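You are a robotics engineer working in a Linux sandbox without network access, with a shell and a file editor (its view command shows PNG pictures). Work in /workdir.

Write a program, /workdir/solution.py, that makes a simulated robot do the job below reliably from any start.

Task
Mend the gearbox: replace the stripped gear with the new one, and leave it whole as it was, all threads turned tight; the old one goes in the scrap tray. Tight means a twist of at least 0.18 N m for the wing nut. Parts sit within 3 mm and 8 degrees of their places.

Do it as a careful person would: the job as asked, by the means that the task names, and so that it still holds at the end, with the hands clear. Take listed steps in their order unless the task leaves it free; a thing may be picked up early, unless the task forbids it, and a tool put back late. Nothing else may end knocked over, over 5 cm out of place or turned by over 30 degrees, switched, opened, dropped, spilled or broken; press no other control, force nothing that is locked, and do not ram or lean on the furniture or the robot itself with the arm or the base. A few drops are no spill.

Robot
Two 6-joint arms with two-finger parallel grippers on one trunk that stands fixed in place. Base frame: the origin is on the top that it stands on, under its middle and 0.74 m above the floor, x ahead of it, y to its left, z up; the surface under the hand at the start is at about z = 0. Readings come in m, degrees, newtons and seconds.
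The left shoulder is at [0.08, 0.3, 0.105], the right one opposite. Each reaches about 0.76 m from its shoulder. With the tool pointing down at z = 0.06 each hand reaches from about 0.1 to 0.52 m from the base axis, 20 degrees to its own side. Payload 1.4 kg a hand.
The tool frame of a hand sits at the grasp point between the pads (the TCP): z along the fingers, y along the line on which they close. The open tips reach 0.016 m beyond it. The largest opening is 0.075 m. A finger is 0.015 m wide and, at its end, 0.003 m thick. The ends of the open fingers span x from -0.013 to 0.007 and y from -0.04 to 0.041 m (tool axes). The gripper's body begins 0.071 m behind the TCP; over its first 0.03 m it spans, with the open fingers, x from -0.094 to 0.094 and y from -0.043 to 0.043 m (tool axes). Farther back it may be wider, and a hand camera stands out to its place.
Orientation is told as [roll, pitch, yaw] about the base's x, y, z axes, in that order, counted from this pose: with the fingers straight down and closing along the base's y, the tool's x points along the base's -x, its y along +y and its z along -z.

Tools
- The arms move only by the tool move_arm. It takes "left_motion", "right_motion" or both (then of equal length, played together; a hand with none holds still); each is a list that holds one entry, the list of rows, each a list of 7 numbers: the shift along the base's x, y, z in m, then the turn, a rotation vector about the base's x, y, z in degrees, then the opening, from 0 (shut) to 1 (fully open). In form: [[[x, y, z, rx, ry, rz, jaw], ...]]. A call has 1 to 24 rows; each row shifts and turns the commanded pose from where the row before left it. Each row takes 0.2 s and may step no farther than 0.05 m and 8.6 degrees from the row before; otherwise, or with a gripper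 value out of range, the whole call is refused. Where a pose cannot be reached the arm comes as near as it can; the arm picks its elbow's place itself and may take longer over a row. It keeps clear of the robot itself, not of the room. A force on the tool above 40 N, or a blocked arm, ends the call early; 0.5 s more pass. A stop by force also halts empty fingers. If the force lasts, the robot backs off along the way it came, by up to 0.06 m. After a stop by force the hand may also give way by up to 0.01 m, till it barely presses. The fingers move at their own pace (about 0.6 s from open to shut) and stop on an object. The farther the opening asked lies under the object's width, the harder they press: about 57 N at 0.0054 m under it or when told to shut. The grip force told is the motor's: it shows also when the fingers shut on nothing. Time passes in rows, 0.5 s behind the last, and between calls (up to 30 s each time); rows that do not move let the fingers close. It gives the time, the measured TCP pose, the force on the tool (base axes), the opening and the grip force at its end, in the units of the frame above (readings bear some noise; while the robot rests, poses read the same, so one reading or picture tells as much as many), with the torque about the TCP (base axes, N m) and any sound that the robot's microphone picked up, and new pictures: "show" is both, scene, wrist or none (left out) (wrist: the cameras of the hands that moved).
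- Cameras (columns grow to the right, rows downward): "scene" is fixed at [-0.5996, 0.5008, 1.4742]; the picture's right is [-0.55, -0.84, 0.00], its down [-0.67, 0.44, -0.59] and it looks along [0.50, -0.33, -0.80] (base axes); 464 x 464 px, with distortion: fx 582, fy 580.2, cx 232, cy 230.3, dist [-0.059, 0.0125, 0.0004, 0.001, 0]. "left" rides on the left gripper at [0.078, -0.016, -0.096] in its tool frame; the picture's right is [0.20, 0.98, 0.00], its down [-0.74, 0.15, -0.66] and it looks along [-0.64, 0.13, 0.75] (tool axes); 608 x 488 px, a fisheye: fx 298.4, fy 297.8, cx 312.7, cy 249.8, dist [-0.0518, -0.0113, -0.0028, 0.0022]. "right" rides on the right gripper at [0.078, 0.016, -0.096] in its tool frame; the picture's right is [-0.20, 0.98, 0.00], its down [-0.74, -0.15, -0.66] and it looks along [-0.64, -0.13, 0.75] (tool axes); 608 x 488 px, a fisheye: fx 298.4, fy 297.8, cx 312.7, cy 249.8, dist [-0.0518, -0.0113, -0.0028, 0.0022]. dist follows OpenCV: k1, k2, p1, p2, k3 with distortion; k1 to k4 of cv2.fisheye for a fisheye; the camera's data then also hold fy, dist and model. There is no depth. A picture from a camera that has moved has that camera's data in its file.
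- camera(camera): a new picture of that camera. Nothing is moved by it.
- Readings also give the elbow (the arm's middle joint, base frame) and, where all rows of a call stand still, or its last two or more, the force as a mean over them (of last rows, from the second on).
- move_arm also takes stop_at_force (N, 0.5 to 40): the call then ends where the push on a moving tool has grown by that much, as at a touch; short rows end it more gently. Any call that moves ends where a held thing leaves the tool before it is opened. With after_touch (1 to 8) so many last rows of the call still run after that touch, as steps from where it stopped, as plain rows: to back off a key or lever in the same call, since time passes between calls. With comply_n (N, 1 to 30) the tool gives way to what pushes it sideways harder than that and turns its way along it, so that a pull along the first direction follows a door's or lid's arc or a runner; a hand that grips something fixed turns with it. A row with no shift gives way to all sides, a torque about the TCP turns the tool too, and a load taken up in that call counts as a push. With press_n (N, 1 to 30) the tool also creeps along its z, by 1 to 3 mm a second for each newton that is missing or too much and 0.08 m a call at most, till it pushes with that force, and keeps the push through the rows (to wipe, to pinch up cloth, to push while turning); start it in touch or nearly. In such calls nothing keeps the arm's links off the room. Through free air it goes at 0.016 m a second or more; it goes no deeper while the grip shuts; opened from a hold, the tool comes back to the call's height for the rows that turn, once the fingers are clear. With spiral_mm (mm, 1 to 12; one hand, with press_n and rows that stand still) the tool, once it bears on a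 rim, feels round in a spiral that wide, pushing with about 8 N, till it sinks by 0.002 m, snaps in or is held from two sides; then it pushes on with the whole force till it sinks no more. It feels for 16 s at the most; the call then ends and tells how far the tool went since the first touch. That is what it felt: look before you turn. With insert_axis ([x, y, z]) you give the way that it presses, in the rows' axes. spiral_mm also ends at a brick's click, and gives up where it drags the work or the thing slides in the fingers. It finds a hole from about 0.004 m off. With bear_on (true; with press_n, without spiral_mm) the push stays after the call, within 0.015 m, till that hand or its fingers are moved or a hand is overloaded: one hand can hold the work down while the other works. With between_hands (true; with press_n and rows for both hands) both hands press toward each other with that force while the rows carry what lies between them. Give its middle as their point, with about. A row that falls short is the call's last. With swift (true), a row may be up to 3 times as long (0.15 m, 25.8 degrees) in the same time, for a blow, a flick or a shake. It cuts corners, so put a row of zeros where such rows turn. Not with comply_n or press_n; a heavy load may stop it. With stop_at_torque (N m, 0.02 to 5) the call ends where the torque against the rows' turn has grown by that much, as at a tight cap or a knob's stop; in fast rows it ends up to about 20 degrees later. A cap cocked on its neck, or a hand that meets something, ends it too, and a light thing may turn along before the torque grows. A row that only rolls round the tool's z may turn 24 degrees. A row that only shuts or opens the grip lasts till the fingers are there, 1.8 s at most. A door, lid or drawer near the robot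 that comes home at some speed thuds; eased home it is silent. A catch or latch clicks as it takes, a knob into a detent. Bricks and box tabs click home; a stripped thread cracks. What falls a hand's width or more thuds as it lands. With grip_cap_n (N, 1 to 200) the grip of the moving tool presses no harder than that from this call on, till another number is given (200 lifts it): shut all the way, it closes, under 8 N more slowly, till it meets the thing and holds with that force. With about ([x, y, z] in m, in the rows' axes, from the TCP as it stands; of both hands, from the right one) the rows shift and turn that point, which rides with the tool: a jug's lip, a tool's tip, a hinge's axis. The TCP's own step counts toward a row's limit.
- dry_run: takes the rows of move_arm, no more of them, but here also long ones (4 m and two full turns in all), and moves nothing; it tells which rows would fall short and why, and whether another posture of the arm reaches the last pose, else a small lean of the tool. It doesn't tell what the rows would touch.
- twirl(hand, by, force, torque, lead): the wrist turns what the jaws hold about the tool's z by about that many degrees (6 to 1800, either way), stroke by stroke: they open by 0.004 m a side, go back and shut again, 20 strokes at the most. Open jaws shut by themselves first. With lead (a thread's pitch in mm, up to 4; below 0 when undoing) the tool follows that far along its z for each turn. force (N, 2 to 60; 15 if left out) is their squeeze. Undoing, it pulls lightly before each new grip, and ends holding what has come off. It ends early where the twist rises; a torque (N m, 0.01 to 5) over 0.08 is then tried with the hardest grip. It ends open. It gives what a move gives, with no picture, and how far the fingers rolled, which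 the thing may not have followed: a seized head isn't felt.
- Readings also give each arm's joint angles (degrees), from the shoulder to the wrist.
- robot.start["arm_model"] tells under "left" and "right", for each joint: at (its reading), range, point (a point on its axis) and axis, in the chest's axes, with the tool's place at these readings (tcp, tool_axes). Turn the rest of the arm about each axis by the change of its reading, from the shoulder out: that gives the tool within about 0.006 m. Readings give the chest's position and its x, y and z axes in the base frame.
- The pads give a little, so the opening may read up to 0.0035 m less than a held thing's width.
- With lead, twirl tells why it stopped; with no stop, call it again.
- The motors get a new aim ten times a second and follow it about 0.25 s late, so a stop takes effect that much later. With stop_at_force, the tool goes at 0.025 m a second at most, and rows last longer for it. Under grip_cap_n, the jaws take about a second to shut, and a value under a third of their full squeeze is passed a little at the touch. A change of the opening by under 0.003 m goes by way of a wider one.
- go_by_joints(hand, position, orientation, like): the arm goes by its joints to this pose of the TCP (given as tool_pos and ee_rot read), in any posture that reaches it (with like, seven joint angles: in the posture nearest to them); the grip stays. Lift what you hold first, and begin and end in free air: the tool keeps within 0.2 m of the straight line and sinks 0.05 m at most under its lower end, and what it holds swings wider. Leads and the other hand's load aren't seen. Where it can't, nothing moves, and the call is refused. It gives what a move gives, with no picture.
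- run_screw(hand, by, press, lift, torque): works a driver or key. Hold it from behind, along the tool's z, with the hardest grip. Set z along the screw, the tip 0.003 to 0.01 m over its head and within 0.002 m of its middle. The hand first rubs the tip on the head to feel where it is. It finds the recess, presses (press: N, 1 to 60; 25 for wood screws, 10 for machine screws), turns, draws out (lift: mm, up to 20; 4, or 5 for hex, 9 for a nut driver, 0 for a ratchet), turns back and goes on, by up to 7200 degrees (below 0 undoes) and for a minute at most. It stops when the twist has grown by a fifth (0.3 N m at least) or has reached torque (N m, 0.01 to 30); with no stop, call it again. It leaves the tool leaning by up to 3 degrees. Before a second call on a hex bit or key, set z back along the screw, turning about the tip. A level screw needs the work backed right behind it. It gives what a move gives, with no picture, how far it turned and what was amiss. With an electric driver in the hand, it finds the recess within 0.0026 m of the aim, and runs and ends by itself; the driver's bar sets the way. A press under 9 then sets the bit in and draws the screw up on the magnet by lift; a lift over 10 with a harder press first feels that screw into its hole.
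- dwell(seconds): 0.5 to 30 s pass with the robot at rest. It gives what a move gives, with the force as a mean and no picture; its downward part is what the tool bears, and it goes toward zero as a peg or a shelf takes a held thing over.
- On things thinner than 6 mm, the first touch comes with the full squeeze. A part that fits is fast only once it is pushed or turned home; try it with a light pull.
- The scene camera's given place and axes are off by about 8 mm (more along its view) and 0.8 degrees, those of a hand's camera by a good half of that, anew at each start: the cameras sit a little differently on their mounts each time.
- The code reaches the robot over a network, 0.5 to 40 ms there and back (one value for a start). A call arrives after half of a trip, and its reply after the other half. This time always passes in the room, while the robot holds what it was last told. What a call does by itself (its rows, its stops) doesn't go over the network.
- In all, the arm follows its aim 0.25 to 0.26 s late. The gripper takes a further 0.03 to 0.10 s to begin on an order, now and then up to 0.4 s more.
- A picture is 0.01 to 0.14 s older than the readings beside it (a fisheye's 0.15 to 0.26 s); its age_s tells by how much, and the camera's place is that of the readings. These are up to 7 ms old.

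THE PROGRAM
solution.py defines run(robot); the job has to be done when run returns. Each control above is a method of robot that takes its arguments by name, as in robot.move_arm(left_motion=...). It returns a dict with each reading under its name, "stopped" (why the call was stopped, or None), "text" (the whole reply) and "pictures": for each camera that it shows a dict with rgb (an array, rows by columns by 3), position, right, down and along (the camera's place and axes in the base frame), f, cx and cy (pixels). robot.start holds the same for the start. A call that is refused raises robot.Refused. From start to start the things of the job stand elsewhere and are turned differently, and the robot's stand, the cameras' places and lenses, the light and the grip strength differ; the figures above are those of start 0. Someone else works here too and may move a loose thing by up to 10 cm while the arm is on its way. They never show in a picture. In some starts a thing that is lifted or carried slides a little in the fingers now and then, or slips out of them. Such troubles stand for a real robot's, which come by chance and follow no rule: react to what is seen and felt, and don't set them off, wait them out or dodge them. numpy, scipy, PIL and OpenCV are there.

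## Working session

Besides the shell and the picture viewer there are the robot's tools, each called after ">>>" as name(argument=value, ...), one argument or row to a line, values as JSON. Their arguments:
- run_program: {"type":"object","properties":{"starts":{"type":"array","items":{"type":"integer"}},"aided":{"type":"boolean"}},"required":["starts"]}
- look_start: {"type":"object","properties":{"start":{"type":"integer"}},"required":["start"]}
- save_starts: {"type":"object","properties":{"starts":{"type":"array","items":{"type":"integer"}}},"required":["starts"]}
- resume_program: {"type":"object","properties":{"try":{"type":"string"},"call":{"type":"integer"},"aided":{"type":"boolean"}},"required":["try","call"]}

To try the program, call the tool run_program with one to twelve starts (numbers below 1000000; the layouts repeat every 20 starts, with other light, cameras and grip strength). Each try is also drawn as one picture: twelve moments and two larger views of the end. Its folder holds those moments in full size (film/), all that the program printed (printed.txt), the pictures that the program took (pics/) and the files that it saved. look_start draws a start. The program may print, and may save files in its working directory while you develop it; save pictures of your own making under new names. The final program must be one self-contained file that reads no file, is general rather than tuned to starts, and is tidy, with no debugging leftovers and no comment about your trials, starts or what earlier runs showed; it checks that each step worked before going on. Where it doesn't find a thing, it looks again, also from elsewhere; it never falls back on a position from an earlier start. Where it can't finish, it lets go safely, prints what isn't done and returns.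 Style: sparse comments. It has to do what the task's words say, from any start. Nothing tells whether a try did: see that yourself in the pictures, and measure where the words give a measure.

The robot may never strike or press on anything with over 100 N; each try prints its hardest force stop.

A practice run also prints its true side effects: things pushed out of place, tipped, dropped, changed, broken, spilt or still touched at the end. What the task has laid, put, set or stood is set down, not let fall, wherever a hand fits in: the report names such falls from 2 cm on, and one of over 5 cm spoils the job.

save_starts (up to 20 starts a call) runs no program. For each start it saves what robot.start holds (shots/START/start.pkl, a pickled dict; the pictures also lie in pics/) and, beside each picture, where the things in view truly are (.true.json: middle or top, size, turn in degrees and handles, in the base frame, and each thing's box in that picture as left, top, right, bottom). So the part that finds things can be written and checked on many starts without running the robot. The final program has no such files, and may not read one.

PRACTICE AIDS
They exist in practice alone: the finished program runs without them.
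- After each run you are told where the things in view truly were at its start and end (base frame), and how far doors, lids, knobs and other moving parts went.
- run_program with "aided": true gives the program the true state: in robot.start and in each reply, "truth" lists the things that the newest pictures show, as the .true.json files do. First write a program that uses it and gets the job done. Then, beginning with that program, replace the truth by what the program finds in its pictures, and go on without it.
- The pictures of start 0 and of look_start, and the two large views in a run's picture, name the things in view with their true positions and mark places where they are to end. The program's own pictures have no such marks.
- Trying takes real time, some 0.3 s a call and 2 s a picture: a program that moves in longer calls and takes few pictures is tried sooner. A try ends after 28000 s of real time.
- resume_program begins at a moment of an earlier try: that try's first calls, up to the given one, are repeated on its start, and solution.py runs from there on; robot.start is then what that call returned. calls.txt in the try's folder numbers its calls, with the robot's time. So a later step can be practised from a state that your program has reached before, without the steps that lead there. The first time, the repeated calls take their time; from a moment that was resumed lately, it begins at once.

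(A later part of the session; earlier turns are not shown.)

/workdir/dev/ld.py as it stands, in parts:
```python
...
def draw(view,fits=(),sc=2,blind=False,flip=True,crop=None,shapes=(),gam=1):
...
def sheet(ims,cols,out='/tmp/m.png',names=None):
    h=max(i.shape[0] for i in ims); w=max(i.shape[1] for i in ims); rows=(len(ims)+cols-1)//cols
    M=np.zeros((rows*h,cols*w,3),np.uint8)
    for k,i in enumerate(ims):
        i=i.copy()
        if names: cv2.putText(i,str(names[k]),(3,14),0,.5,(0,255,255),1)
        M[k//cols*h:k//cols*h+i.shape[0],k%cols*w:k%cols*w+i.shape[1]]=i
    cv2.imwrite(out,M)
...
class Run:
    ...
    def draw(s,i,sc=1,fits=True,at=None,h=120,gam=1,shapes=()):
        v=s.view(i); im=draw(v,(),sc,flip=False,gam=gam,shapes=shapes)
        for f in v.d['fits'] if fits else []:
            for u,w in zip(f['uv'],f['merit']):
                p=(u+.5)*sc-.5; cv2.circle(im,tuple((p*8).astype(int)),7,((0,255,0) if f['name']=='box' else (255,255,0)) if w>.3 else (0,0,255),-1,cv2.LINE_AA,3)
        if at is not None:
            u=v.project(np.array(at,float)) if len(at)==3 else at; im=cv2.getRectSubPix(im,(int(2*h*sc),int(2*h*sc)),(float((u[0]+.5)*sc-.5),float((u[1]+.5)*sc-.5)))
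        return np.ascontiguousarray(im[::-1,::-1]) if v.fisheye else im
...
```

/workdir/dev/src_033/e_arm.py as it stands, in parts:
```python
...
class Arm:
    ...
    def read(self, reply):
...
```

```bash
cd /workdir; cat src/e_arm.py
```

```text
# ---------------------------------------------------------------- the arms

class Trouble(Exception):
    pass


class Lost(Trouble):
    """A part has slipped out of the fingers."""


class Elsewhere(Trouble):
    """A loose part is not where this arm can see and take it."""


class OutOfReach(Trouble):
    def __init__(self, arm, T):
        super().__init__(f'the {arm.side} hand cannot reach {np.round(T[:3, 3], 3)}')


class Misfit(Trouble):
    """A part does not go into its place as it is held."""


class Arm:
    """Moves a hand in the world frame, learning from its camera how far the readings are off.

    The filter's state: the base's pose, each joint's offset, gain and flex, the camera's mount,
    and a local error that fades as the arm moves on.
    """
    FLEX = np.array([-.36, -.07, -.06, -.13, -.15, -.41])
    FRICTION = np.array([.3, .78, .98, .62, .55, .5]) * DEG
    STIFFNESS = np.array([80., 80, 80, 5, 5, 5])
    SCATTER = np.array([.15, .15, .15, .2, .2, .25]) * DEG
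    SLOWNESS = np.array([0, 0, 0, .45, .45, .45])
    LOCAL = spread(.0005, .14)
    CALM = 3  # still rows after which the arm is at rest even in the camera's delayed picture

    def __init__(self, robot, side, gearbox):
        self.robot, self.side, self.chain = robot, side, Chain(robot.start, side)
        self.world = inv(gearbox)
        self.base = apply(self.world, self.chain.points[0] * [1, 1, 0])
        self.mount, self.outward = mount(side), 1 if side == 'left' else -1
        self.x = np.zeros(36)
        self.P = np.diag(np.r_[.02, .02, .005, np.array([.6, 1.2, 2.5, 1, 1, 1, 3.5, 1.5, 1.5]) * DEG,
                               [.006] * 3, [.012] * 3, np.abs(self.FLEX) * .4, [.0015] * 3, [.25 * DEG] * 3, [0] * 6] ** 2)
        self.P[30:, 30:] = self.LOCAL
        self.drag = np.c_[np.zeros(6), self.FRICTION]
        self.drag_cov = np.array([np.diag([.6 * DEG, .2 * f]) ** 2 for f in self.FRICTION])
        self.jaw, self.aim, self.adrift, self.load = 1., None, False, 0.
        self.held, self.hold = None, None
        self.read(robot.start)
        self.q_start, self.q_seen = self.q, self.q
        self.senses = np.sign(self.chain.axes[:, 2])

    def read(self, reply):
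        s = self.side
        self.reply, self.width = reply, reply[s + '_width']
        R = Rotation.from_euler('xyz', reply[s + '_ee_rot'], degrees=True).as_matrix() @ DOWN
        self.reading = frame(R, reply[s + '_tool_pos'])
        q = np.radians(reply[s + '_joint angles'])[Chain.JOINTS]
        fine = self.chain.solve(self.reading, q)
        self.q = q if fine is None else fine
        if self.aim is None:
            self.aim, self.q_aim = self.reading, self.q
        self.lag = np.clip(self.q_aim - self.q, -4 * DEG, 4 * DEG)

    @property
    def flex(self):
        return self.FLEX + self.x[18:24]

    def fade(self, q):
        return np.exp(-np.abs(q - self.q_seen).max() / (25 * DEG))

    def camera_at(self, q, lag, x):
        true_q = q + x[6:12] + x[12:18] * (q - self.q_start) + (self.FLEX + x[18:24]) * lag
        return exp(x[:6]) @ self.world @ self.chain.pose(true_q) @ exp(x[30:] * self.fade(q)) @ self.mount @ exp(x[24:30])

    def tool_at(self, q, lag):
        return self.camera_at(q, lag, self.x) @ inv(self.mount)

    @property
    def tool(self):
        return self.tool_at(self.q, self.lag)

    @property
    def carried(self):
        return self.tool @ self.hold

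    def joints_for(self, T, q, lag=0.):
        for _ in range(3):
            q = self.chain.solve(self.chain.pose(q) @ inv(self.tool_at(q, lag)) @ T, q)
            if q is None:
                return None
        return q

    def room(self, T):
        """How far the joints stay from their limits at this pose; below zero where it is out of reach."""
        bearing = self.bearing(T[:3, 3])
        q = self.joints_for(T, self.q_start + self.senses * [bearing - yaw_of(self.world), 0, 0, 0, 0, wrap(heading(T) - bearing)])
        return -1. if q is None else self.chain.room(q) - 2.5 * DEG

    def passes(self, poses):
        """Whether the arm gets through these poses without meeting a limit or the robot's body."""
        rows, last, q = [], self.aim, self.q
        for T in poses[::-(len(poses) // 20 + 1)][::-1]:
            q = self.joints_for(T, q)
            if q is None or self.chain.room(q) < DEG:
                return False
            S = self.chain.pose(q + self.lead(q))
            rows.append([*(S - last)[:3, 3].tolist(), *np.degrees(rotvec(S[:3, :3] @ last[:3, :3].T)).tolist(), 1.])
            last = S
        return 'fall short' not in self.robot.dry_run(**{self.side + '_motion': [rows]})['text']

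    def bearing(self, p):
        return np.arctan2(p[1] - self.base[1], p[0] - self.base[0])

    def polar(self, r, bearing, z):
        return self.base + [r * np.cos(bearing), r * np.sin(bearing), z]

    def facing(self, p, tilt=0., spin=0.):
        """The pose at p with the fingers tilted away from the arm's base."""
        return hand(p, self.bearing(p) + spin, tilt)

    def leaning(self, T):
        """The pose with the fingers leaned outward as far as it takes to be within reach."""
        a = self.bearing(T[:3, 3])
        for lean in np.arange(0, 46, 2) * DEG:
            S = frame(rot([lean * np.sin(a), -lean * np.cos(a), 0]) @ T[:3, :3], T[:3, 3])
            if self.room(S) > 0:
                return S
        raise OutOfReach(self, T)

    # seeing

    def snap(self):
        view = View(self.robot.camera(camera=self.side)['pictures'][self.side])
        for body in Fingers(self.width).bodies():
            view.block(apply(inv(self.mount), body))
        view.T = self.camera_at(self.q, self.lag, self.x)
        dev_view(self, view)  # dev
        return view

    def measure_mount(self, picture):
        nominal = mount(self.side)
        cov = adjoint(nominal) @ spread([.004, .004, .007], .5) @ adjoint(nominal).T
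        fits = [Fit(View(picture), Fingers(self.width), inv(nominal), cov, sigmas=(8, 4, 2, 1.2, 1.2),
                    start=frame(p=[0, 0, dz]) @ inv(nominal)) for dz in (0, -.008, .008)]
        best = max(fits, key=lambda f: f.score)
        self.mount = inv(best.C)
        return best.score

    def forget(self):
        """Fades the local error by the way that the arm has come since it was last measured."""
        fade = self.fade(self.q)
        self.x[30:] *= fade
        self.P[30:] *= fade
        self.P[:, 30:] *= fade
        self.P[30:, 30:] += self.LOCAL * (1.02 - fade ** 2)
        self.q_seen = self.q

    def touch(self, level):
        """Corrects the arm's model by the height of the surface that the fingertips rest on."""
        tips = np.vstack([Fingers(self.width).points(side, Fingers.TIP, Fingers.HEEL) for side in (1, -1)])
        off = level - apply(self.tool, tips)[:, 2].min()
        dev_note('TOUCH', round(off * 1e3, 1), self.reply[self.side + '_force'])  # dev
        if abs(off) < .009:
            self.forget()
            self.x[30:33] += self.tool[2, :3] * off

    def locate(self, view, shape, others=(), search=False):
        """Corrects the view's pose, and the arm's model, by the gearbox in the picture."""
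        self.forget()
        C0 = inv(self.camera_at(self.q, self.lag, self.x))
        H = np.transpose([log(inv(C0) @ inv(self.camera_at(self.q, self.lag, self.x + d))) for d in np.eye(36) * 1e-4]) / 1e-4
        cov = H @ self.P @ H.T
        if search:
            turns = np.tile(np.eye(4), (31 * 31 * 5, 1, 1))
            turns[:, :3, :3] = Rotation.from_rotvec(grid(span(15, 1), span(15, 1), span(5, 2.5)), degrees=True).as_matrix()
            C, _ = match_gearbox(view, yellowness(view), turns @ C0)
            fits = [Fit(view, shape, C0, cov, others, (10, 7, 4, 2, 1.5, 1.2), frame(p=[0, 0, dz]) @ C) for dz in (0, -.012, .012)]
        else:
            fits = [Fit(view, shape, C0, cov, others, s) for s in ((3, 2, 1.2), (8, 5, 3, 2, 1.2))]
        fit = max(fits, key=lambda f: f.score)
        dev_fit('box', view, fit, inv(C0) @ fit.C)  # dev
        if fit.score < .4 or fit.count < 40:
            return False
        info = fit.info @ np.linalg.inv(np.eye(6) + spread(.0001, .04) @ fit.info)
        seen = log(inv(C0) @ fit.C)
        gain = self.P @ H.T @ np.linalg.inv(cov)
        self.x += gain @ seen
        self.P -= gain @ (cov - np.linalg.inv(np.linalg.inv(cov) + info)) @ gain.T
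        self.P = (self.P + self.P.T) / 2
        for _ in range(2):
            self.x += gain @ (seen - log(inv(C0) @ inv(self.camera_at(self.q, self.lag, self.x))))
        view.T = inv(fit.C)
        return True

    # moving

    def send(self, aims, hold=0, opening=None, **options):
        """Runs through these joint aims, one row each, after setting the fingers. False if stopped short."""
        rows, last = [], self.aim
        if opening is not None:
            self.jaw = float(np.clip(opening / .075, 0, 1))
            rows.append([0.] * 6 + [self.jaw])
        for q in aims:
            q = np.clip(q, *(self.chain.limits + [.2 * DEG, -.2 * DEG]).T)
            T = self.chain.pose(q)
            shift, turn = T[:3, 3] - last[:3, 3], np.degrees(rotvec(T[:3, :3] @ last[:3, :3].T))
            n = int(max(norm(shift) / .049, norm(turn) / 8.5) / (3 if options.get('swift') else 1)) + 1
            rows += [[*(shift / n).tolist(), *(turn / n).tolist(), self.jaw]] * n
            last, self.q_aim = T, q
        self.aim = last
        rows += [[0.] * 6 + [self.jaw]] * hold
        for i in range(0, len(rows), 24):
            reply = self.robot.move_arm(**{self.side + '_motion': [rows[i:i + 24]]}, **options)
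            short = bool(reply['stopped']) or any('out of reach' in key for key in reply)
            if short:
                self.aim, self.adrift = None, True
            self.read(reply)
            short and dev_note('SHORT', brief(reply, self.side))  # dev
            if self.held and self.width < self.held.width - .004:
                raise Lost(f'the {self.held.name} has slipped out of the fingers')
            if short:
                return False
        return True

    def anchor(self):
        """After a stop the commanded pose is only roughly known; an absolute move on the spot fixes it again."""
        q = np.clip(self.q + self.lead(self.q), *(self.chain.limits + [.5 * DEG, -.5 * DEG]).T)
        T = self.chain.pose(q)
        angles = Rotation.from_matrix(T[:3, :3] @ DOWN.T).as_euler('xyz', degrees=True)
        try:
            reply = self.robot.go_by_joints(hand=self.side, position=T[:3, 3].tolist(), orientation=angles.tolist(),
                                            like=self.reply[self.side + '_joint angles'])
        except self.robot.Refused:
            dev_note('ANCHOR refused', _tb.format_exc()[-300:])  # dev
            return
        dev_note('ANCHOR', (np.subtract(reply[self.side + '_tool_pos'], self.reading[:3, 3]) * 1e3).round(1), np.subtract(reply[self.side + '_joint angles'], self.reply[self.side + '_joint angles']).round(1), reply['stopped'])  # dev
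        self.aim, self.q_aim, self.adrift = None if reply['stopped'] else T, q, bool(reply['stopped'])
        self.read(reply)

    def lead(self, q, way=0., press=0.):
        """How far each joint's aim has to be from q to bear the load, press down and move that way."""
        lever = self.chain.walk(q + self.x[6:12])[1][2]
        return self.drag[:, 0] + way * self.drag[:, 1] + lever * (self.load - press) / self.STIFFNESS

    def learn(self, way, missing, distance, speed):
        """Updates each joint's bias and friction by what a free move has fallen short."""
        self.drag_cov[:, 0, 0] += (.05 * DEG) ** 2 + min(.01 * distance, .3 * DEG) ** 2
        for j in np.flatnonzero(way):
            h, P = np.array([1, way[j]]), self.drag_cov[j]
            s = h @ P @ h + self.SCATTER[j] ** 2 + (.1 * speed[j]) ** 2
            gain = P @ h / s
            self.drag[j] += gain * np.clip(missing[j], -2.5 * s ** .5, 2.5 * s ** .5)
            P -= np.outer(gain, gain) * s

    def move(self, *poses, step=.03, hold=CALM, free=True, press=0., **options):
        """Moves straight from pose to pose. free: nothing touches, so what is missing at the end is friction."""
        last, path = self.tool, [self.q]
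        for T in poses:
            d = log(inv(last) @ T)
            n = int(max(norm(d[:3]) / step, norm(d[3:]) / (step * 220 * DEG))) + 1
            for t in np.arange(1, n + 1) / n:
                path.append(self.joints_for(blend(last, T, t), path[-1]))
                if path[-1] is None or self.chain.room(path[-1]) < .3 * DEG:
                    raise OutOfReach(self, T)
            last = T
        path = np.array(path)
        path[0] += self.flex * self.lag
        turns = np.array([path[min(i + 2, len(path) - 1)] - path[max(0, min(i, len(path) - 4))] for i in range(len(path) - 1)])
        ways = np.sign(turns) * (np.abs(turns) > .1 * DEG)
        leads = np.array([self.lead(q, way, press) for q, way in zip(path[1:], ways)])
        goals = path[1:] - self.flex * leads
        ahead = np.vstack([(path[2:] - path[:-2]) / 2 * self.SLOWNESS, np.zeros(6)])
        done = self.send(goals + leads + ahead, hold, **options)
        dev_note('move', len(goals), np.degrees(goals[-1] - self.q).round(2), (self.error(poses[-1]) * [1e3, 1e3, 1e3, 57.3, 57.3, 57.3]).round(1), self.reply[self.side + '_force'], self.reply.get('heard', ''))  # dev
        if done and free:
            self.learn(ways[-1], goals[-1] - self.q, norm(path[-1, :4] - path[0, :4]), path[-1] - path[-2])
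        return done

    def route(self, T, floor):
        """Poses that swing round the arm's base to T, keeping the TCP above floor(p) on the way."""
        start = self.tool
        ends = np.array([[norm((S[:3, 3] - self.base)[:2]), self.bearing(S[:3, 3]), S[2, 3]] for S in (start, T)])
        spins = [wrap(heading(S) - a) for S, a in zip((start, T), ends[:, 1])]
        untwisted = [S @ frame(S[:3, :3].T @ rot([0, 0, -a - s]) @ S[:3, :3]) for S, a, s in zip((start, T), ends[:, 1], spins)]
        count = int(max(norm((T - start)[:2, 3]) / .028, abs(spins[1] - spins[0]) / (15 * DEG))) + 2
        poses = []
        for t in np.linspace(0, 1, count):
            r, a, z = ends[0] + t * (ends[1] - ends[0])
            p = self.polar(r, a, z)
            p[2] = max(z, floor(p))
            R = rot([0, 0, a + spins[0] + t * (spins[1] - spins[0])]) @ blend(*untwisted, t)[:3, :3]
            poses.append(self.leaning(frame(R, p)))
        rising = [self.leaning(blend(start, poses[0], t)) for t in (.33, .67)] if poses[0][2, 3] > start[2, 3] + .02 else []
        sinking = [self.leaning(blend(poses[-1], T, t)) for t in (.33, .67)] if poses[-1][2, 3] > T[2, 3] + .02 else []
        return [*rising, *poses, *sinking, T]

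    def error(self, T):
        here = self.tool
        return np.r_[T[:3, 3] - here[:3, 3], rotvec(T[:3, :3] @ here[:3, :3].T)]

    def settle(self, T, within=.0007, tries=6, height=.8):
        """Closes in on a pose. Each joint that moves stops a little at random, so as few as possible do."""
        weight = np.array([1, 1, height, .025, .025, .04])
        for _ in range(tries):
            e = self.error(T) * weight
            dev_note('settle', (self.error(T) * [1e3, 1e3, 1e3, 57.3, 57.3, 57.3]).round(1))  # dev
            if norm(e) < within:
                return True
            J = self.world_jacobian() * weight[:, None]
            e -= J @ (self.flex * (self.lead(self.q) - self.lag))
            options = []
            for use in grid(*[(0, 1)] * 6)[1:]:
                d = np.linalg.lstsq(J * use, e, rcond=1e-6)[0] * use
                options.append((norm(J @ d - e) ** 2 + norm(J * use * self.SCATTER) ** 2, d))
            d = min(options, key=lambda option: option[0])[1]
            way = np.sign(d)
            goal = self.q + d - self.flex * way * self.drag[:, 1]
            self.send([goal + self.lead(goal, way)], 2)
            self.learn(way, goal - self.q, 0, d)
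        return norm(self.error(T) * weight) < 2 * within

    def world_jacobian(self):
        R = self.world[:3, :3]
        J = self.chain.walk(self.q + self.x[6:12])[1]
        return np.vstack([R @ J[:3], R @ J[3:]])

    def dip(self, T, above, below, within=.0006):
        """Goes down through T from above it to below it, by the shoulder alone for a true aim."""
        q = self.joints_for(T, self.q)
        if q is None:
            raise OutOfReach(self, T)
        rise = np.eye(6)[1] / self.chain.walk(q)[1][2, 1]
        over = self.tool_at(q + rise * above, 0.)
        self.settle(over, within, height=.4)
        if norm(self.error(over)[:2]) > .005:
            return False
        start, way = self.q + self.flex * (self.lag - self.lead(self.q)), -np.sign(rise)
        depth = self.tool[2, 3] - T[2, 3] + below
        goals = [start - rise * d for d in np.linspace(0, depth, int(depth / .003) + 2)[1:]]
        done = self.send([q + self.lead(q, way) for q in goals], self.CALM)
        dev_note('dip', (self.error(T) * [1e3, 1e3, 1e3, 57.3, 57.3, 57.3]).round(1), self.reply[self.side + '_force'], self.reply.get('heard', ''))  # dev
        return done

    def rest(self, hold=0, **options):
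        """Takes the strain off the joints."""
        return self.send([self.q + self.lead(self.q)], hold, **options)

    def grip(self, opening, **options):
        return self.send([], opening=opening, **options)
```

```bash
cd /workdir; cat src/c_shapes.py src/d_find.py; cat dev/ld.py
```

```text
# ---------------------------------------------------------------- shapes

class Fingers:
    """The fingers in the tool's frame; a point is (x, distance outward from the pad, z)."""
    TIP, HEEL = (.0068, .0002, .016), (-.0061, -.0003, .0145)
    FRONT = [(.0068, .0028, .016), (.007, .0076, -.0115), (.007, .0208, -.0431)]
    ROOT = (-.0527, .0024, -.0378)
    solids = []

    def __init__(self, width):
        self.width = width

    def points(self, side, *points):
        return np.array([[x, side * (self.width / 2 + t), z] for x, t, z in points])

    def curves(self, eye):
        out = []
        for s in (1, -1):
            line = [self.TIP, *self.FRONT]
            if s * eye[1] < self.width / 2 - .004:
                line = [self.ROOT, self.HEEL, *line]
            P = self.points(s, *line)
            out += [segment(*(a, b)[::s], .001, (1, 0, 0)) for a, b in zip(P, P[1:])]
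        return out

    def bodies(self):
        out = [corners((-.075, -.004), (-.056, .056), (-.1, -.06))]
        for s in (1, -1):
            tip, kink, knuckle = self.FRONT
            waist = [kink, (.007, 0, -.0115), (-.029, 0, -.0115), (-.029, .005, -.0115)]
            out.append(self.points(s, self.TIP, self.HEEL, tip, *waist))
            out.append(self.points(s, *waist, knuckle, self.ROOT, (.007, .004, -.043), (-.053, .02, -.04),
                                   (.005, .027, -.055), (-.015, .003, -.07), (-.015, .022, -.065)))
        return out

    def skin(self):
        """Points all over the fingers, the underside of the gripper and its camera."""
        return np.vstack([*map(filled, self.bodies()[1:]), corners(np.arange(-.093, 0, .01), span(.056, .014), [-.058]),
                          corners(np.arange(0, .101, .01), span(.042, .014), [-.071]), corners([.1], span(.035, .035), [-.11])])


def mount(side):
    s, z = (1, -.0953) if side == 'left' else (-1, -.0962)
    axes = [[.2034 * s, .9791, -.0006 * s], [-.739, .1533 * s, -.656], [-.6425, .1335 * s, .7546]]
    return frame(Rotation.from_matrix(np.transpose(axes)).as_matrix(), [.0783, -.0164 * s, z])


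PAD = np.array([-.001, 0, .009])
LYING = np.array([[0, 1, 0], [0, 0, 1], [1, 0, 0.]])
PLATE = (-.0848, .1147), (-.2, .1152)
PLATE_TOP = .0106
STUDS = [(0, .073), (0, -.073)]
FOOTPRINT = [(0, 0, .062), *[(*at, .02) for at in STUDS], (.07, .03, .025), *[(.07, y, .04) for y in (-.09, -.125, -.16)]]
SHAFT_TOP, STUD_TOP = .1212, .07
DARKER, REDDER, BLUER = np.array([-1, 0, 0]), np.array([0, 0, 1.3]), np.array([0, -1.3, 0])


class Shaft:
    solids = [Drum(.0084, .03, SHAFT_TOP - .002), *[Drum(.003, .055, STUD_TOP, place(*at)) for at in STUDS]]


class Gearbox:
    """The housing on its plate, with the parts that sit on it."""

    def __init__(self, parts=()):
        self.parts = [Placed(part, part.pose) for part in parts]
        self.covered = any(isinstance(part, Cover) for part in parts)
        self.housing = Drum(.0602, PLATE_TOP, .05)
        self.motor = Drum(.0351, -.185, -.088, frame(LYING, (.0705, 0, .0466)))
        self.solids = [self.housing, *Shaft.solids, self.motor, Drum(.039, -.088, -.075, self.motor.T),
                       Drum(.015, -.075, .06, frame(LYING, (.068, 0, .04))), Drum(.061, .05, .056),
                       Block(corners((-.012, .012), (-.085, .085), (PLATE_TOP, .055))), *self.parts]

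    def curves(self, eye):
        out = [*slab(PLATE, .0066, PLATE_TOP, eye, -BLUER),
               circle(.0602, PLATE_TOP, step=.0019), *self.housing.sides(eye, .0015), *self.motor.sides(eye, .002),
               *moved([circle(.0351, -.185, step=.0022)], self.motor.T),
               *outline(corners((.06, .0808), (-.1681, -.1071), [.0832])[[0, 2, 3, 1]], .0014),
               *Shaft.solids[0].sides(eye), circle(.0063, SHAFT_TOP, step=.0005)]
        if not self.covered:
            out += [circle(r, .056, step=.0014) for r in (.061, .054)]
            out += [circle(.0115, .056, at, .0007) for at in STUDS]
        return out + [curve for part in self.parts if part.shape.landmark for curve in part.curves(eye)]


class Tray:
    solids = []

    def curves(self, eye):
        return slab(((-.075, .075), (-.08, .08)), 0, .03, eye, REDDER)


class Part:
    """A loose part: its frame lies at the middle of its underside, and it looks the same after a turn of period.

    It is held with the fingertips at height tip, where the fingers read width.
    """
    period, landmark, weight, grasps_apart = 0., True, 0., 15 * DEG

    def __init__(self, name, seat):
        self.name, self.seat, self.pose, self.fallen = name, seat, seat, False

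    def grasp(self, yaw, tilt):
        """The tool's pose in the part's frame."""
        T = hand([0, 0, 0], yaw, tilt) @ frame(p=-PAD)
        return raised(T, self.tip - apply(T, [Fingers.TIP, Fingers.HEEL])[:, 2].min())


class Cap(Part):
    height, radius, tip, width, opening = .032, .0135, .006, .0254, .05
    solids = [Drum(.0135, 0, .032)]

    def curves(self, eye):
        return [circle(.0135, .032, step=.0007), circle(.0135, .0013, step=.0007, sense=BLUER),
                *self.solids[0].sides(eye, .0008, BLUER)]


class Nut(Part):
    height, radius, tip, width, opening = .02, .019, .002, .0141, .036
    period, landmark, grasps_apart = np.pi, False, np.pi
    WING = [(.007, .0115), (.011, .02), (.0172, .02), (.0188, .0147), (.0139, .0052), (.008, .003)]
    solids = [Drum(.0079, 0, .0107), Block([[x, y, z] for y, z in WING for x in (-.0018, .0018)]),
              Block([[x, -y, z] for y, z in WING for x in (-.0018, .0018)])]

    def curves(self, eye):
        out = [circle(.0032, .0107, step=.0003, sense=DARKER), circle(.0081, .0107, step=.0005),
               circle(.0077, 0, step=.0005), *self.solids[0].sides(eye, .0005)]
        for x, s in grid((-.0018, .0018), (-1, 1)):
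            P = [[x, s * y, z] for y, z in self.WING]
            out += [segment(a, b, .0005) for a, b in zip(P, P[1:])]
        return out


class Cover(Part):
    height, radius, tip, width, opening = .0312, .085, .013, .0505, .072
    period, weight, grasps_apart = np.pi, 1.5, np.pi / 2
    solids = [Drum(.0254, .008, .0312), Drum(.0604, 0, .008), *[Drum(.012, 0, .0077, place(*at)) for at in STUDS]]

    def curves(self, eye):
        out = [circle(.0254, .0312), circle(.00925, .0312, step=.0006), circle(.0254, .0082), *self.solids[0].sides(eye)]
        for turn, at in zip((0, 180), STUDS):
            out += [circle(.0604, .008, step=.0013, arc=(turn - 78, turn + 78)),
                    circle(.0121, .008, at, .0007, arc=(turn - 25, turn + 205)), circle(.0036, .008, at, .0005)]
        return out


class Bearing(Part):
    height, radius, tip, width, opening = .012, .02, .002, .0383, .06
    solids = [Drum(.02, 0, .012)]

    def curves(self, eye):
        return [circle(.0174, .0124, step=.0006, sense=REDDER), circle(.0115, .0124, step=.0006, sense=-REDDER),
                circle(.02, .0013), *self.solids[0].sides(eye, .0006)]


class Gear(Part):
    height, radius, tip, width, opening = .036, .05, .02, .0376, .056
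    period, weight = np.pi / 3, 5.
    solids = [Drum(.019, .014, .0355), Drum(.048, 0, .014)]

    def curves(self, eye):
        bore = [[.013 * np.cos(a), .013 * np.sin(a), .036] for a in np.arange(6) * self.period]
        return [circle(.0341, .016, step=.001, sense=DARKER), circle(.0495, .016, step=.00155), circle(.019, .0357),
                circle(.019, .014), *self.solids[0].sides(eye, .0008), *outline(bore, .0005, DARKER)]


# ---------------------------------------------------------------- finding things

def yellowness(view):
    """How much more yellow than the table each pixel is; blue is below zero."""
    s = cv2.GaussianBlur(view.smooth, (0, 0), 1) + 8
    tint = np.log(s[..., :2].min(2) / s[..., 2])
    uv = view.project(grid(np.arange(-.2, .2, .01), np.arange(-.5, .5, .01), [0]))
    tint -= np.percentile(view.sample(tint, uv[view.shows(uv)]), 30)
    return np.where(view.blind, 0, np.clip(tint, -.45, .45)).astype(np.float32)


def match_gearbox(view, tint, poses):
    """Picks, of poses in the camera's frame, the one that best shows the yellowish plate and the blue cap."""
    (x0, x1), (y0, y1) = PLATE
    P = grid(np.arange(x0 - .0325, x1 + .04, .022), np.arange(y0 - .0325, y1 + .04, .022), [PLATE_TOP])
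    inside = (P[:, 0] > x0) & (P[:, 0] < x1) & (P[:, 1] > y0) & (P[:, 1] < y1)
    covered = np.hypot(P[:, 0], P[:, 1]) < .07
    covered |= inside & (P[:, 0] > .03) & (P[:, 1] < .06)
    weight = np.where(inside, 1 / (inside & ~covered).sum(), -1 / (~inside).sum())[~covered]
    P = np.vstack([P[~covered], corners((-.005, .005), (-.005, .005), (.102, .116))])
    weight = np.r_[weight, np.full(8, -.04)]
    scores = np.concatenate([view.sample(tint, view.pixels(P @ C[:, :3, :3].transpose(0, 2, 1) + C[:, None, :3, 3])) @ weight
                             for C in np.array_split(poses, len(poses) // 1000 + 1)])
    return poses[scores.argmax()], scores.max()


def places(*axes):
    x, y, yaw = grid(*axes).T
    T = np.tile(np.eye(4), (len(x), 1, 1))
    T[:, 0, 0] = T[:, 1, 1] = np.cos(yaw)
    T[:, 1, 0], T[:, 0, 1], T[:, 0, 3], T[:, 1, 3] = np.sin(yaw), -np.sin(yaw), x, y
    return T


def find_gearbox(view, shape):
    """The gearbox's pose in the base frame, from the scene camera."""
    to_camera = inv(view.T)
    view.T = place(-.3) @ view.T
    tint = yellowness(view)
    C, _ = match_gearbox(view, tint, to_camera @ places(np.arange(.12, .55, .02), span(.3, .02), span(np.pi, 12 * DEG)))
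    C, score = match_gearbox(view, tint, C @ places(span(.02, .005), span(.02, .005), span(10 * DEG, 2 * DEG)))
    fit = Fit(view, shape, C, spread([.01, .01, .001], [.05, .05, 3]), sigmas=(3, 2, 1.2))
    view.T = inv(fit.C)
    G = inv(to_camera) @ fit.C
    return place(G[0, 3], G[1, 3], 0, yaw_of(G)) if score > .15 else None


def edge_field(view, blur):
    """Each pixel's edge strength, as a complex number whose angle is twice that of the edge."""
    tones = cv2.GaussianBlur(view.tones, (0, 0), .8)
    g = (cv2.Sobel(tones, -1, 1, 0) + 1j * cv2.Sobel(tones, -1, 0, 1)) / (8 * (tones[..., :1] + 25))
    field = (g ** 2).sum(2) / ((np.abs(g) ** 2).sum(2) + .025 ** 2) * (view.blind == 0)
    return cv2.GaussianBlur(np.dstack([field.real, field.imag]).astype(np.float32), (0, 0), blur)


def match_edges(view, shape, poses, step, count):
    """Rates world poses, about step apart, by how well the picture has edges where the shape's would be."""
    middle = poses[len(poses) // 2, :3, 3]
    field = edge_field(view, max(.5, .4 * step * view.f[0] / norm(middle - view.T[:3, 3])))
    turns, which = np.unique(poses[:, :3, :3].round(4), axis=0, return_inverse=True)
    scores, to_camera = np.zeros(len(poses)), inv(view.T)
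    for i, R in enumerate(turns):
        eye = R.T @ (view.T[:3, 3] - middle)
        X, D = (np.vstack(column) for column in list(zip(*shape.curves(eye)))[:2])
        seen = np.flatnonzero(~Placed(shape, np.eye(4)).hides(eye, X, -.0003))
        seen = seen[np.linspace(0, len(seen) - 1, count).astype(int)]
        these = which.ravel() == i
        P = apply(to_camera, X[seen] @ R.T + poses[these, None, :3, 3]).astype(np.float32)
        uv = view.pixels(P)
        along = (view.pixels(P + D[seen] @ (to_camera[:3, :3] @ R).T * .001) - uv) @ [1, 1j]
        expected = -(along / np.abs(along)) ** 2
        scores[these] = ((view.sample(field, uv) @ [1, -1j]) * (expected - expected.mean(1, keepdims=True))).real.mean(1)
    return scores


def bench_height(X):
    """The height of the table or the plate under these points."""
    (x0, x1), (y0, y1) = PLATE
    return PLATE_TOP * ((X[..., 0] > x0) & (X[..., 0] < x1) & (X[..., 1] > y0) & (X[..., 1] < y1))


def on_bench(poses):
    poses[:, 2, 3] += bench_height(poses[:, :3, 3])
    return poses


def find_part(view, part, near, reach, others=(), taken=()):
    """The best fit of an upright part that stands within reach of a point, but at none of the points taken."""
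    step, winged = max(.002, part.radius / 14), isinstance(part, Nut)
    poses = on_bench(places(near[0] + span(reach, step), near[1] + span(reach, step), np.arange(0, 180 if winged else 1, 15) * DEG))
    scores, fits = match_edges(view, part, poses, step, 90), []
    for x, y in taken:
        scores[np.hypot(poses[:, 0, 3] - x, poses[:, 1, 3] - y) < .015] = -1
    for _ in range(2 if reach < .03 else 10):
        x, y = poses[scores.argmax(), :2, 3]
        scores[np.hypot(poses[:, 0, 3] - x, poses[:, 1, 3] - y) < .007] = -1
        close = on_bench(places(x + span(step, step / 2), y + span(step, step / 2), np.arange(0, part.period + 1e-6, 5 * DEG)))
        rating, yaws = match_edges(view, part, close, step / 2, 250), np.arctan2(close[:, 1, 0], close[:, 0, 0])
        for _ in range(3 if winged else 1):
            best = rating.argmax()
            rating[np.abs(wrap(yaws - yaws[best], np.pi)) < 20 * DEG] = -1
            cov = spread([.004, .004, .003], [.7, .7, 6 if part.period else .01])
            fits.append(Fit(view, part, inv(view.T) @ close[best], cov, others, (3, 2, 1.2, 1.2)))
    return max(fits, key=lambda fit: fit.score * min(1, fit.count / 60))


def find_fallen(view, part, near, reach, others=(), taken=()):
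    """The best fit of a part that lies at any slant within reach of a point, on the bench or on the housing."""
    step, to_middle = part.radius / 7, place(z=part.height / 2)
    P = grid(near[0] + span(reach, step), near[1] + span(reach, step), (.018, .06, .085))
    P = P[(P[:, 2] < .02) | (np.hypot(P[:, 0], P[:, 1]) < .09) & (P[:, 2] < .05 + part.radius)]
    P = P[view.shows(view.project(P))]
    for at in taken:
        P = P[np.hypot(*(P[:, :2] - at).T) > part.radius]
    found = []
    for tilt in np.arange(0, 61, 15) * DEG if len(P) else ():
        for a in np.linspace(0, 2 * np.pi, int(20 * np.sin(tilt)) + 1, endpoint=False):
            poses = np.tile(frame(rot([tilt * np.cos(a), tilt * np.sin(a), 0])) @ inv(to_middle), (len(P), 1, 1))
            poses[:, :3, 3] += P
            scores = match_edges(view, part, poses, step, 70)
            found.append((scores.max(), poses[scores.argmax()]))
    best = [T for _, T in sorted(found, key=lambda one: -one[0])[:14]] or [place(*near)]
    return max((refit(view, part, T, others, 30) for T in best), key=lambda fit: fit.score * min(1, fit.count / 60))


def refit(view, part, T, others=(), turn_deg=4):
    """The best fit of a part that lies roughly at the pose T."""
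    cov, C = spread([.008, .008, .012], [10, 10, turn_deg if part.period else .01]), inv(view.T) @ T
    fits = [Fit(view, part, C, cov, others, sigmas) for sigmas in ((3, 2, 1.2, 1.2), (7, 5, 3, 2, 1.2, 1.2))]
    return max(fits, key=lambda fit: fit.score)


def find_on_shaft(view, part, others=()):
    """The best fit of a part that is anywhere on its shaft or stud."""
    top, yaws = STUD_TOP if isinstance(part, Nut) else SHAFT_TOP, np.arange(0, part.period + 1e-6, 5 * DEG)
    poses = np.array([place(*part.seat[:2, 3], z, yaw) for z, yaw in grid(np.arange(part.seat[2, 3], top, .001), yaws)])
    C = inv(view.T) @ poses[match_edges(view, part, poses, .001, 250).argmax()]
    return Fit(view, part, C, spread([.0007, .0007, .003], [1, 1, 4 if part.period else .01]), others, (3, 2, 1.2, 1.2))


def find_turn(view, nut):
    """How a wing nut is turned on its stud."""
    poses = place(*nut.pose[:3, 3]) @ places(span(.002, .001), span(.002, .001), np.arange(0, np.pi, 5 * DEG))
    return yaw_of(poses[match_edges(view, nut, poses, .001, 250).argmax()])


def find_tray(view, near, reach):
    """Where the picture shows a red square of the tray's size, and how clearly."""
    s = view.smooth + 8
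    red = np.where(view.blind, 0, np.where(s[..., 0] > 1.7 * s[..., 1:].max(2), 1, -1)).astype(np.float32)
    P = grid(span(.105, .015), span(.105, .015), [.015])
    inside = np.abs(P[:, :2]).max(1) < .08
    weight = np.where(inside, .7 / inside.sum(), -.3 / (~inside).sum())
    for reach, step in ((reach, .02), (.02, .004)):
        poses = places(near[0] + span(reach, step), near[1] + span(reach, step), np.arange(0, 90, 15) * DEG)
        scores = view.sample(red, view.project(P @ poses[:, :3, :3].transpose(0, 2, 1) + poses[:, None, :3, 3])) @ weight
        best = poses[scores.argmax()]
        near = best[:2, 3]
    cov = spread([.008, .008, .002], [.5, .5, 8])
    fit = max((Fit(view, Tray(), inv(view.T) @ T, cov, (), (8, 4, 2, 1.2)) for T in best @ places(*[span(.01, .01)] * 2, (0, np.pi / 2))),
              key=lambda fit: fit.score * fit.count)
    dev_fit('tray', view, fit, view.T @ fit.C)  # dev
    return (view.T @ fit.C)[:2, 3] if fit.score > .3 else near, scores.max()


def clutter(view, spot, radius):
    """The strongest edge on a round patch of the table, or None where too little of the patch shows."""
    P = grid(span(radius, .003), span(radius, .003), [0])
    uv = view.project(P[np.hypot(P[:, 0], P[:, 1]) <= radius] + spot)
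    if view.shows(uv).mean() < .7:
        return None
    if view.busy is None:
        view.busy = np.linalg.norm(edge_field(view, 1.5), axis=2) * (cv2.dilate(view.blind, np.ones((11, 11))) == 0)
    return np.percentile(view.sample(view.busy, uv), 99)


import sys,json,glob,pickle,os,time
for _f in sorted(glob.glob('/workdir/src/[a-e]_*.py')): exec(compile(open(_f).read(),_f,'exec'))
np.set_printoptions(precision=4,suppress=True,linewidth=200)
def loadpic(f):
    d=json.load(open(f[:-4]+'.json')); d['rgb']=cv2.imread(f)[:,:,::-1].copy(); return d
def shot(s): return pickle.load(open(f'/workdir/shots/{s}/start.pkl','rb'))
def truth(s):
    out={}
    for c in ['left','right','scene']:
        for t in json.load(open(f'/workdir/shots/{s}/pics/000_{c}.true.json'))['things']: out.setdefault(t['name'],t); out[t['name']].update(t)
    return out
def draw(view,fits=(),sc=2,blind=False,flip=True,crop=None,shapes=(),gam=1):
    rgb=view.rgb if gam==1 else (255*(view.rgb/255.)**gam).astype(np.uint8)
    im=cv2.resize(rgb[:,:,::-1],None,fx=sc,fy=sc,interpolation=cv2.INTER_CUBIC)
    if blind:
        c,_=cv2.findContours(cv2.resize(view.blind,None,fx=sc,fy=sc,interpolation=cv2.INTER_NEAREST),cv2.RETR_LIST,cv2.CHAIN_APPROX_NONE); cv2.drawContours(im,c,-1,(255,255,0),1)
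    for F in fits:
        if F is None or not F.count or not F.edges.count: continue
        e=F.edges
        for u,w in zip(view.pixels(apply(F.C,e.X)),F.merit):
            p=(u+.5)*sc-.5; cv2.circle(im,tuple((p*8).astype(int)),8,(0,255,0) if w>.3 else (0,0,255),-1,cv2.LINE_AA,3)
    for X in shapes:
        for u in view.project(X):
            p=(u+.5)*sc-.5; cv2.circle(im,tuple((p*8).astype(int)),6,(255,0,255),-1,cv2.LINE_AA,3)
    if crop is not None:
        (u,v),h=crop; im=cv2.getRectSubPix(im,(int(2*h*sc),int(2*h*sc)),(float((u+.5)*sc-.5),float((v+.5)*sc-.5)))
    return np.ascontiguousarray(im[::-1,::-1]) if flip and view.fisheye else im
def sheet(ims,cols,out='/tmp/m.png',names=None):
    h=max(i.shape[0] for i in ims); w=max(i.shape[1] for i in ims); rows=(len(ims)+cols-1)//cols
    M=np.zeros((rows*h,cols*w,3),np.uint8)
    for k,i in enumerate(ims):
        i=i.copy()
        if names: cv2.putText(i,str(names[k]),(3,14),0,.5,(0,255,255),1)
        M[k//cols*h:k//cols*h+i.shape[0],k%cols*w:k%cols*w+i.shape[1]]=i
    cv2.imwrite(out,M)
def dev_note(*a): pass
def dev_view(*a): pass
def dev_fit(*a): pass
def lastrun(k=-1): return sorted(glob.glob('/workdir/runs/*'),key=os.path.getmtime)[k]
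class Run:
    def __init__(s,run):
        s.dir=run if run.startswith('/') else '/workdir/runs/'+run.replace('runs/',''); d=pickle.load(open(s.dir+'/log.pkl','rb')); s.log=d['log']; s.views=d['views']
        fs={c:sorted(glob.glob(f'{s.dir}/pics/*_{c}.png'),key=lambda f:int(os.path.basename(f).split('_')[0])) for c in ['left','right','scene']}
        for c in fs:
            vs=[v for v in s.views if v['side']==c]
            for v,f in zip(vs[::-1],fs[c][::-1]): v['file']=f
    def view(s,i):
        d=s.views[i]; v=View(loadpic(d['file'])); v.T=d['T']; v.d=d
        if d['side']!='scene':
            for b in Fingers(d['width']).bodies(): v.block(apply(inv(d['mount']),b))
        return v
    def draw(s,i,sc=1,fits=True,at=None,h=120,gam=1,shapes=()):
        v=s.view(i); im=draw(v,(),sc,flip=False,gam=gam,shapes=shapes)
        for f in v.d['fits'] if fits else []:
            for u,w in zip(f['uv'],f['merit']):
                p=(u+.5)*sc-.5; cv2.circle(im,tuple((p*8).astype(int)),7,((0,255,0) if f['name']=='box' else (255,255,0)) if w>.3 else (0,0,255),-1,cv2.LINE_AA,3)
        if at is not None:
            u=v.project(np.array(at,float)) if len(at)==3 else at; im=cv2.getRectSubPix(im,(int(2*h*sc),int(2*h*sc)),(float((u[0]+.5)*sc-.5),float((u[1]+.5)*sc-.5)))
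        return np.ascontiguousarray(im[::-1,::-1]) if v.fisheye else im
    def show(s,ids=None,cols=3,**kw):
        ids=range(len(s.views)) if ids is None else ids; sheet([s.draw(i,**kw) for i in ids],cols,names=[f"{i} n{s.views[i]['n']} "+' '.join(f"{f['name']} {f['score']:.2f}" for f in s.views[i]['fits']) for i in ids])
def mark(f):
    if 'Job' not in globals(): exec(compile(open('/workdir/src/f_job.py').read(),'f_job','exec'),globals())
    class U(pickle.Unpickler):
        def persistent_load(s,k): return None if k=='robot' else globals()[k]
    return U(open(glob.glob('/workdir/runs/'+f)[0],'rb')).load()
```

```bash
cd /workdir; cat src/b_see.py; cat > /tmp/a.py <<'E'
exec(open('dev/ld.py').read())
r=Run('033_start133')
ids=[i for i,v in enumerate(r.views) if v['n'] in (350,353,365,368)]
print(ids)
ims=[]
for f in (False,True):
  for i in ids: ims.append(r.draw(i,5,f,(-.0265,-.522,.01),40))
sheet(ims,4)
E
python /tmp/a.py; grep -n "second wing nut" runs/033_start133/dev.txt | head
```

```text
# ---------------------------------------------------------------- pictures

class View:
    """A picture with its lens; T is the camera's pose in the world once that is known."""

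    def __init__(self, data):
        self.rgb = np.ascontiguousarray(data['rgb'])
        R = Rotation.from_matrix(np.array([data['right'], data['down'], data['along']], float).T).as_matrix()
        self.T = frame(R, data['position'])
        self.f = np.array([data['f'], data.get('fy', data['f'])])
        self.c = np.array([data['cx'], data['cy']], float)
        self.k = np.r_[data.get('dist', []), np.zeros(5)]
        self.fisheye = data.get('model') == 'fisheye'
        h, w = self.rgb.shape[:2]
        self.blind, self.busy = np.ones((h, w), np.uint8), None
        self.blind[4:-4, 4:-4] = 0
        if self.fisheye:
            v, u = np.mgrid[:h, :w]
            self.blind[np.hypot(u - w / 2, v - h / 2) > w / 2 - 14] = 1
        self.smooth = cv2.GaussianBlur(self.rgb.astype(np.float32), (0, 0), .6)
        self.tones = self.smooth @ np.array([[1 / 3, .5, .7], [1 / 3, .5, -.7], [1 / 3, -1, 0]], np.float32)

    def pixels(self, X):
        """Pixels of points given in the camera's frame."""
        k = self.k
        if self.fisheye:
            r = np.hypot(X[..., 0], X[..., 1]) + 1e-12
            t = np.minimum(np.arctan2(r, X[..., 2]), 1.5)
            t2 = t * t
            m = X[..., :2] * (t * (1 + t2 * (k[0] + t2 * (k[1] + t2 * (k[2] + t2 * k[3])))) / r)[..., None]
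        else:
            z = np.maximum(X[..., 2], 1e-3)
            x, y = X[..., 0] / z, X[..., 1] / z
            r2 = np.minimum(x * x + y * y, 1.5)
            g = 1 + r2 * (k[0] + r2 * (k[1] + r2 * k[4]))
            m = np.stack([x * g + 2 * k[2] * x * y + k[3] * (r2 + 2 * x * x),
                          y * g + k[2] * (r2 + 2 * y * y) + 2 * k[3] * x * y], -1)
        return m * self.f + self.c

    def project(self, X):
        return self.pixels(apply(inv(self.T), X))

    def sample(self, image, uv):
        flat = uv.reshape(-1, 2).astype(np.float32)
        rows = np.resize(flat, (len(flat) // 1024 + 1, 1024, 2))
        out = cv2.remap(image, rows, None, cv2.INTER_LINEAR, borderMode=cv2.BORDER_REPLICATE)
        return out.reshape(-1, *image.shape[2:])[:len(flat)].reshape(*uv.shape[:-1], *image.shape[2:])

    def shows(self, uv):
        h, w = self.blind.shape
        return self.blind[np.clip(uv[..., 1], 0, h - 1).astype(int), np.clip(uv[..., 0], 0, w - 1).astype(int)] == 0

    def block(self, X, grow=3):
        """Blinds the picture behind the convex body with these corners, given in the camera's frame."""
        hull = cv2.convexHull(self.pixels(filled(X)).round().astype(np.int32))
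        cv2.fillConvexPoly(self.blind, hull, 1)
        cv2.polylines(self.blind, [hull], True, 1, 2 * grow)


def segment(a, b, step=.001, sense=None):
    a, b = np.array(a, float), np.array(b, float)
    n = max(6, int(norm(b - a) / step))
    return a + (b - a) * (np.arange(n)[:, None] + .5) / n, np.tile((b - a) / norm(b - a), (n, 1)), sense


def outline(corners, step=.001, sense=None):
    return [segment(a, b, step, sense) for a, b in zip(corners, np.roll(corners, -1, 0))]


def slab(box, bottom, top, eye, sense):
    """The silhouette of a flat box."""
    (x0, x1), (y0, y1) = box
    rim, out = np.array([(x0, y0), (x1, y0), (x1, y1), (x0, y1)]), []
    for a, b in zip(rim, np.roll(rim, -1, 0)):
        z = bottom if np.array([b[1] - a[1], a[0] - b[0]]) @ (eye[:2] - a) > 0 else top
        out.append(segment([*a, z], [*b, z], .002, sense))
    return out


def circle(r, z, at=(0, 0), step=.0008, sense=None, arc=(0, 360)):
    a = np.linspace(*arc, max(16, int((arc[1] - arc[0]) * DEG * r / step)), endpoint=False) * DEG
    return np.c_[at[0] + r * np.cos(a), at[1] + r * np.sin(a), z + 0 * a], np.c_[-np.sin(a), np.cos(a), 0 * a], sense


def moved(curves, T):
    return [(apply(T, X), D @ T[:3, :3].T, sense) for X, D, sense in curves]


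class Drum:
    """A cylinder about the z axis of frame T."""

    def __init__(self, r, z0, z1, T=np.eye(4)):
        self.r, self.z0, self.z1, self.T = r, z0, z1, T

    def gap(self, X):
        x, y, z = apply(inv(self.T), X).T
        return np.max([np.hypot(x, y) - self.r, self.z0 - z, z - self.z1], 0).min()

    def hides(self, eye, X, margin):
        o = apply(inv(self.T), eye)
        d = apply(inv(self.T), X) - o
        dz = np.where(np.abs(d[:, 2]) < 1e-9, 1e-9, d[:, 2])
        a, b = (self.z0 - margin - o[2]) / dz, (self.z1 + margin - o[2]) / dz
        lo, hi = np.maximum(np.minimum(a, b), 0), np.minimum(np.maximum(a, b), 1)
        P = o + d * np.clip(-(d[:, :2] @ o[:2]) / ((d[:, :2] ** 2).sum(1) + 1e-12), lo, hi)[:, None]
        return (lo < hi) & (np.hypot(P[:, 0], P[:, 1]) < self.r + margin)

    def sides(self, eye, step=.001, sense=None):
        o = apply(inv(self.T), eye)
        ratio = self.r / np.hypot(o[0], o[1])
        out = []
        for s in (1, -1) if abs(ratio) < .98 else ():
            a = np.arctan2(o[1], o[0]) + s * np.arccos(ratio)
            ends = [[self.r * np.cos(a), self.r * np.sin(a), z] for z in (self.z0, self.z1)]
            out.append(segment(*ends[::s], step, sense))
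        return moved(out, self.T)


class Block:
    """The convex hull of some corners."""

    def __init__(self, corners):
        self.faces = ConvexHull(corners).equations

    def gap(self, X):
        return (X @ self.faces[:, :3].T + self.faces[:, 3]).max(1).min()

    def hides(self, eye, X, margin):
        normals = self.faces[:, :3]
        rate = (X - eye) @ normals.T
        rate = np.where(np.abs(rate) < 1e-12, 1e-12, rate)
        t = (margin - normals @ eye - self.faces[:, 3]) / rate
        return np.maximum(np.where(rate < 0, t, 0).max(1), 0) < np.minimum(np.where(rate > 0, t, 1).min(1), 1)


class Placed:
    """A shape at pose T."""

    def __init__(self, shape, T):
        self.shape, self.T = shape, T

    def curves(self, eye):
        return moved(self.shape.curves(apply(inv(self.T), eye)), self.T)

    def gap(self, X):
        X = apply(inv(self.T), X)
        return min(solid.gap(X) for solid in self.shape.solids)

    def hides(self, eye, X, margin):
        eye, X = apply(inv(self.T), eye), apply(inv(self.T), X)
        return np.any([solid.hides(eye, X, margin) for solid in self.shape.solids], 0)


def corners(xs, ys, zs):
    return np.array([[x, y, z] for x in xs for y in ys for z in zs], float)


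def filled(X):
    """Points along all the lines between these corners."""
    t = np.linspace(0, .5, 5)[:, None, None, None]
    return (X[:, None] * t + X[None] * (1 - t)).reshape(-1, 3)


class Edges:
    """The steps in the picture across the edges of a shape that stands at pose C in the camera's frame."""
    POOL = 5

    def __init__(self, view, shape, C, reach, others=()):
        curves = shape.curves(inv(C)[:3, 3])
        X, D = np.vstack([c[0] for c in curves]), np.vstack([c[1] for c in curves])
        curve = np.concatenate([np.full(len(c[0]), i) for i, c in enumerate(curves)])
        Xc = apply(C, X)
        uv = view.pixels(Xc)
        ok = view.shows(uv)
        for solid, margin in [(Placed(shape, C), -.0003), *((other, .0005) for other in others)]:
            ok[ok] = ~solid.hides(np.zeros(3), Xc[ok], margin)
        run = np.cumsum(np.r_[True, (curve[1:] != curve[:-1]) | (ok[1:] != ok[:-1])])[ok]
        X, D, Xc, uv, curve = X[ok], D[ok], Xc[ok], uv[ok], curve[ok]
        half = self.POOL // 2
        keep = np.arange(half, len(X) - half)
        keep = keep[run[keep - half] == run[keep + half]][::half]
        self.count = len(keep)
        if not self.count:
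            return
        along = view.pixels(apply(C, X + D * 1e-4)) - uv
        normal = np.c_[along[:, 1], -along[:, 0]] / (np.linalg.norm(along, axis=1)[:, None] + 1e-12)
        ds = .5 if reach < 7 else 1.
        s = np.arange(-reach - 2, reach + 2.1, ds)
        tones = uniform_filter1d(view.sample(view.tones, uv[:, None] + s[:, None] * normal[:, None]), self.POOL, 0)[keep]
        slope = gaussian_filter1d(tones, .7 / ds, axis=1, order=1, mode='nearest') / ds
        step = np.linalg.norm(slope, axis=2)
        self.X, self.uv, self.normal, self.curve = X[keep], uv[keep], normal[keep], curve[keep]
        for i, (_, _, sense) in enumerate(curves):
            if sense is not None:
                step[self.curve == i] = np.maximum(slope[self.curve == i] @ np.float32(sense), 0)
        a, b, c = step[:, :-2], step[:, 1:-1], step[:, 2:]
        self.offset = s[1:-1] + ds * np.clip(.5 * (a - c) / np.minimum(a - 2 * b + c, -1e-9), -.5, .5)
        peak = np.where((b > a) & (b >= c) & (np.abs(s[1:-1]) <= reach), b, 0) / (tones[:, 1:-1, 0] + 25)
        self.merit = peak ** 2 / (peak ** 2 + .02 ** 2) * np.sqrt(peak / (peak.max(1, keepdims=True) + 1e-9))
        rate = np.stack([((view.pixels(Xc[keep] + e * 1e-5) - self.uv) * self.normal).sum(1) for e in C[:3, :3].T], 1)
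        self.J = np.c_[rate, np.cross(self.X, rate)] / 1e-5

    def match(self, x, sigma):
        merit = self.merit / (1 + ((self.offset - (self.J @ x)[:, None]) / sigma) ** 2) ** 2
        best = np.arange(self.count), merit.argmax(1)
        return self.offset[best], merit[best]


class Fit:
    """Pulls a shape onto the picture's edges. In the camera's frame, C0 and cov tell where it is expected
    and others are what may hide it."""

    def __init__(self, view, shape, C0, cov, others=(), sigmas=(4, 2, 1.2, 1.2), start=None):
        prior = np.linalg.inv(cov)
        self.C, self.score, self.count, self.cov = C0 if start is None else start, 0., 0, cov
        for sigma in sigmas:
            edges = self.edges = Edges(view, shape, self.C, int(2 * sigma + 2), others)
            if edges.count < 6:
                self.score = 0.
                return
            x, x0 = np.zeros(6), log(inv(C0) @ self.C)
            for _ in range(6):
                offset, weight = edges.match(x, sigma)
                weight = weight * .3 / max(1, sigma / 2) ** 2
                self.info = edges.J.T @ (edges.J * weight[:, None])
                x = np.linalg.solve(self.info + prior, edges.J.T @ (weight * offset) - prior @ x0)
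            self.C = self.C @ exp(x)
            self.merit = edges.match(x, 1.2)[1]
            self.score, self.count = self.merit.mean(), edges.count
        self.cov = np.linalg.inv(self.info + prior)


[78, 79, 84, 85]
149:120 STEP 2 take off the second wing nut 202.5
211:192 fit second wing nut 0.63 190 [ -26.53 -520.8    -0.39    0.03    0.08   28.53]
464:348 STEP 9 fit the second wing nut 549.3
468:350 fit second wing nut 0.51 179 [ -27.75 -520.81   -0.08    0.07    0.07   10.18]
473:353 fit second wing nut 0.66 165 [ -26.39 -522.7    -0.76    0.04    0.15   29.06]
477:355 fit second wing nut 0.53 179 [ -27.36 -520.73    0.64    0.06   -0.      9.55]
482:358 fit second wing nut 0.66 166 [ -26.85 -522.27   -0.52   -0.07    0.27   28.82]
486:360 fit second wing nut 0.56 183 [ -27.56 -520.42    0.21    0.06   -0.18   13.19]
491:363 fit second wing nut 0.58 166 [ -26.72 -522.48   -0.1    -0.04    0.15   29.19]
495:365 fit second wing nut 0.49 179 [ -27.17 -519.89    0.19   -0.05    0.04   44.53]
```

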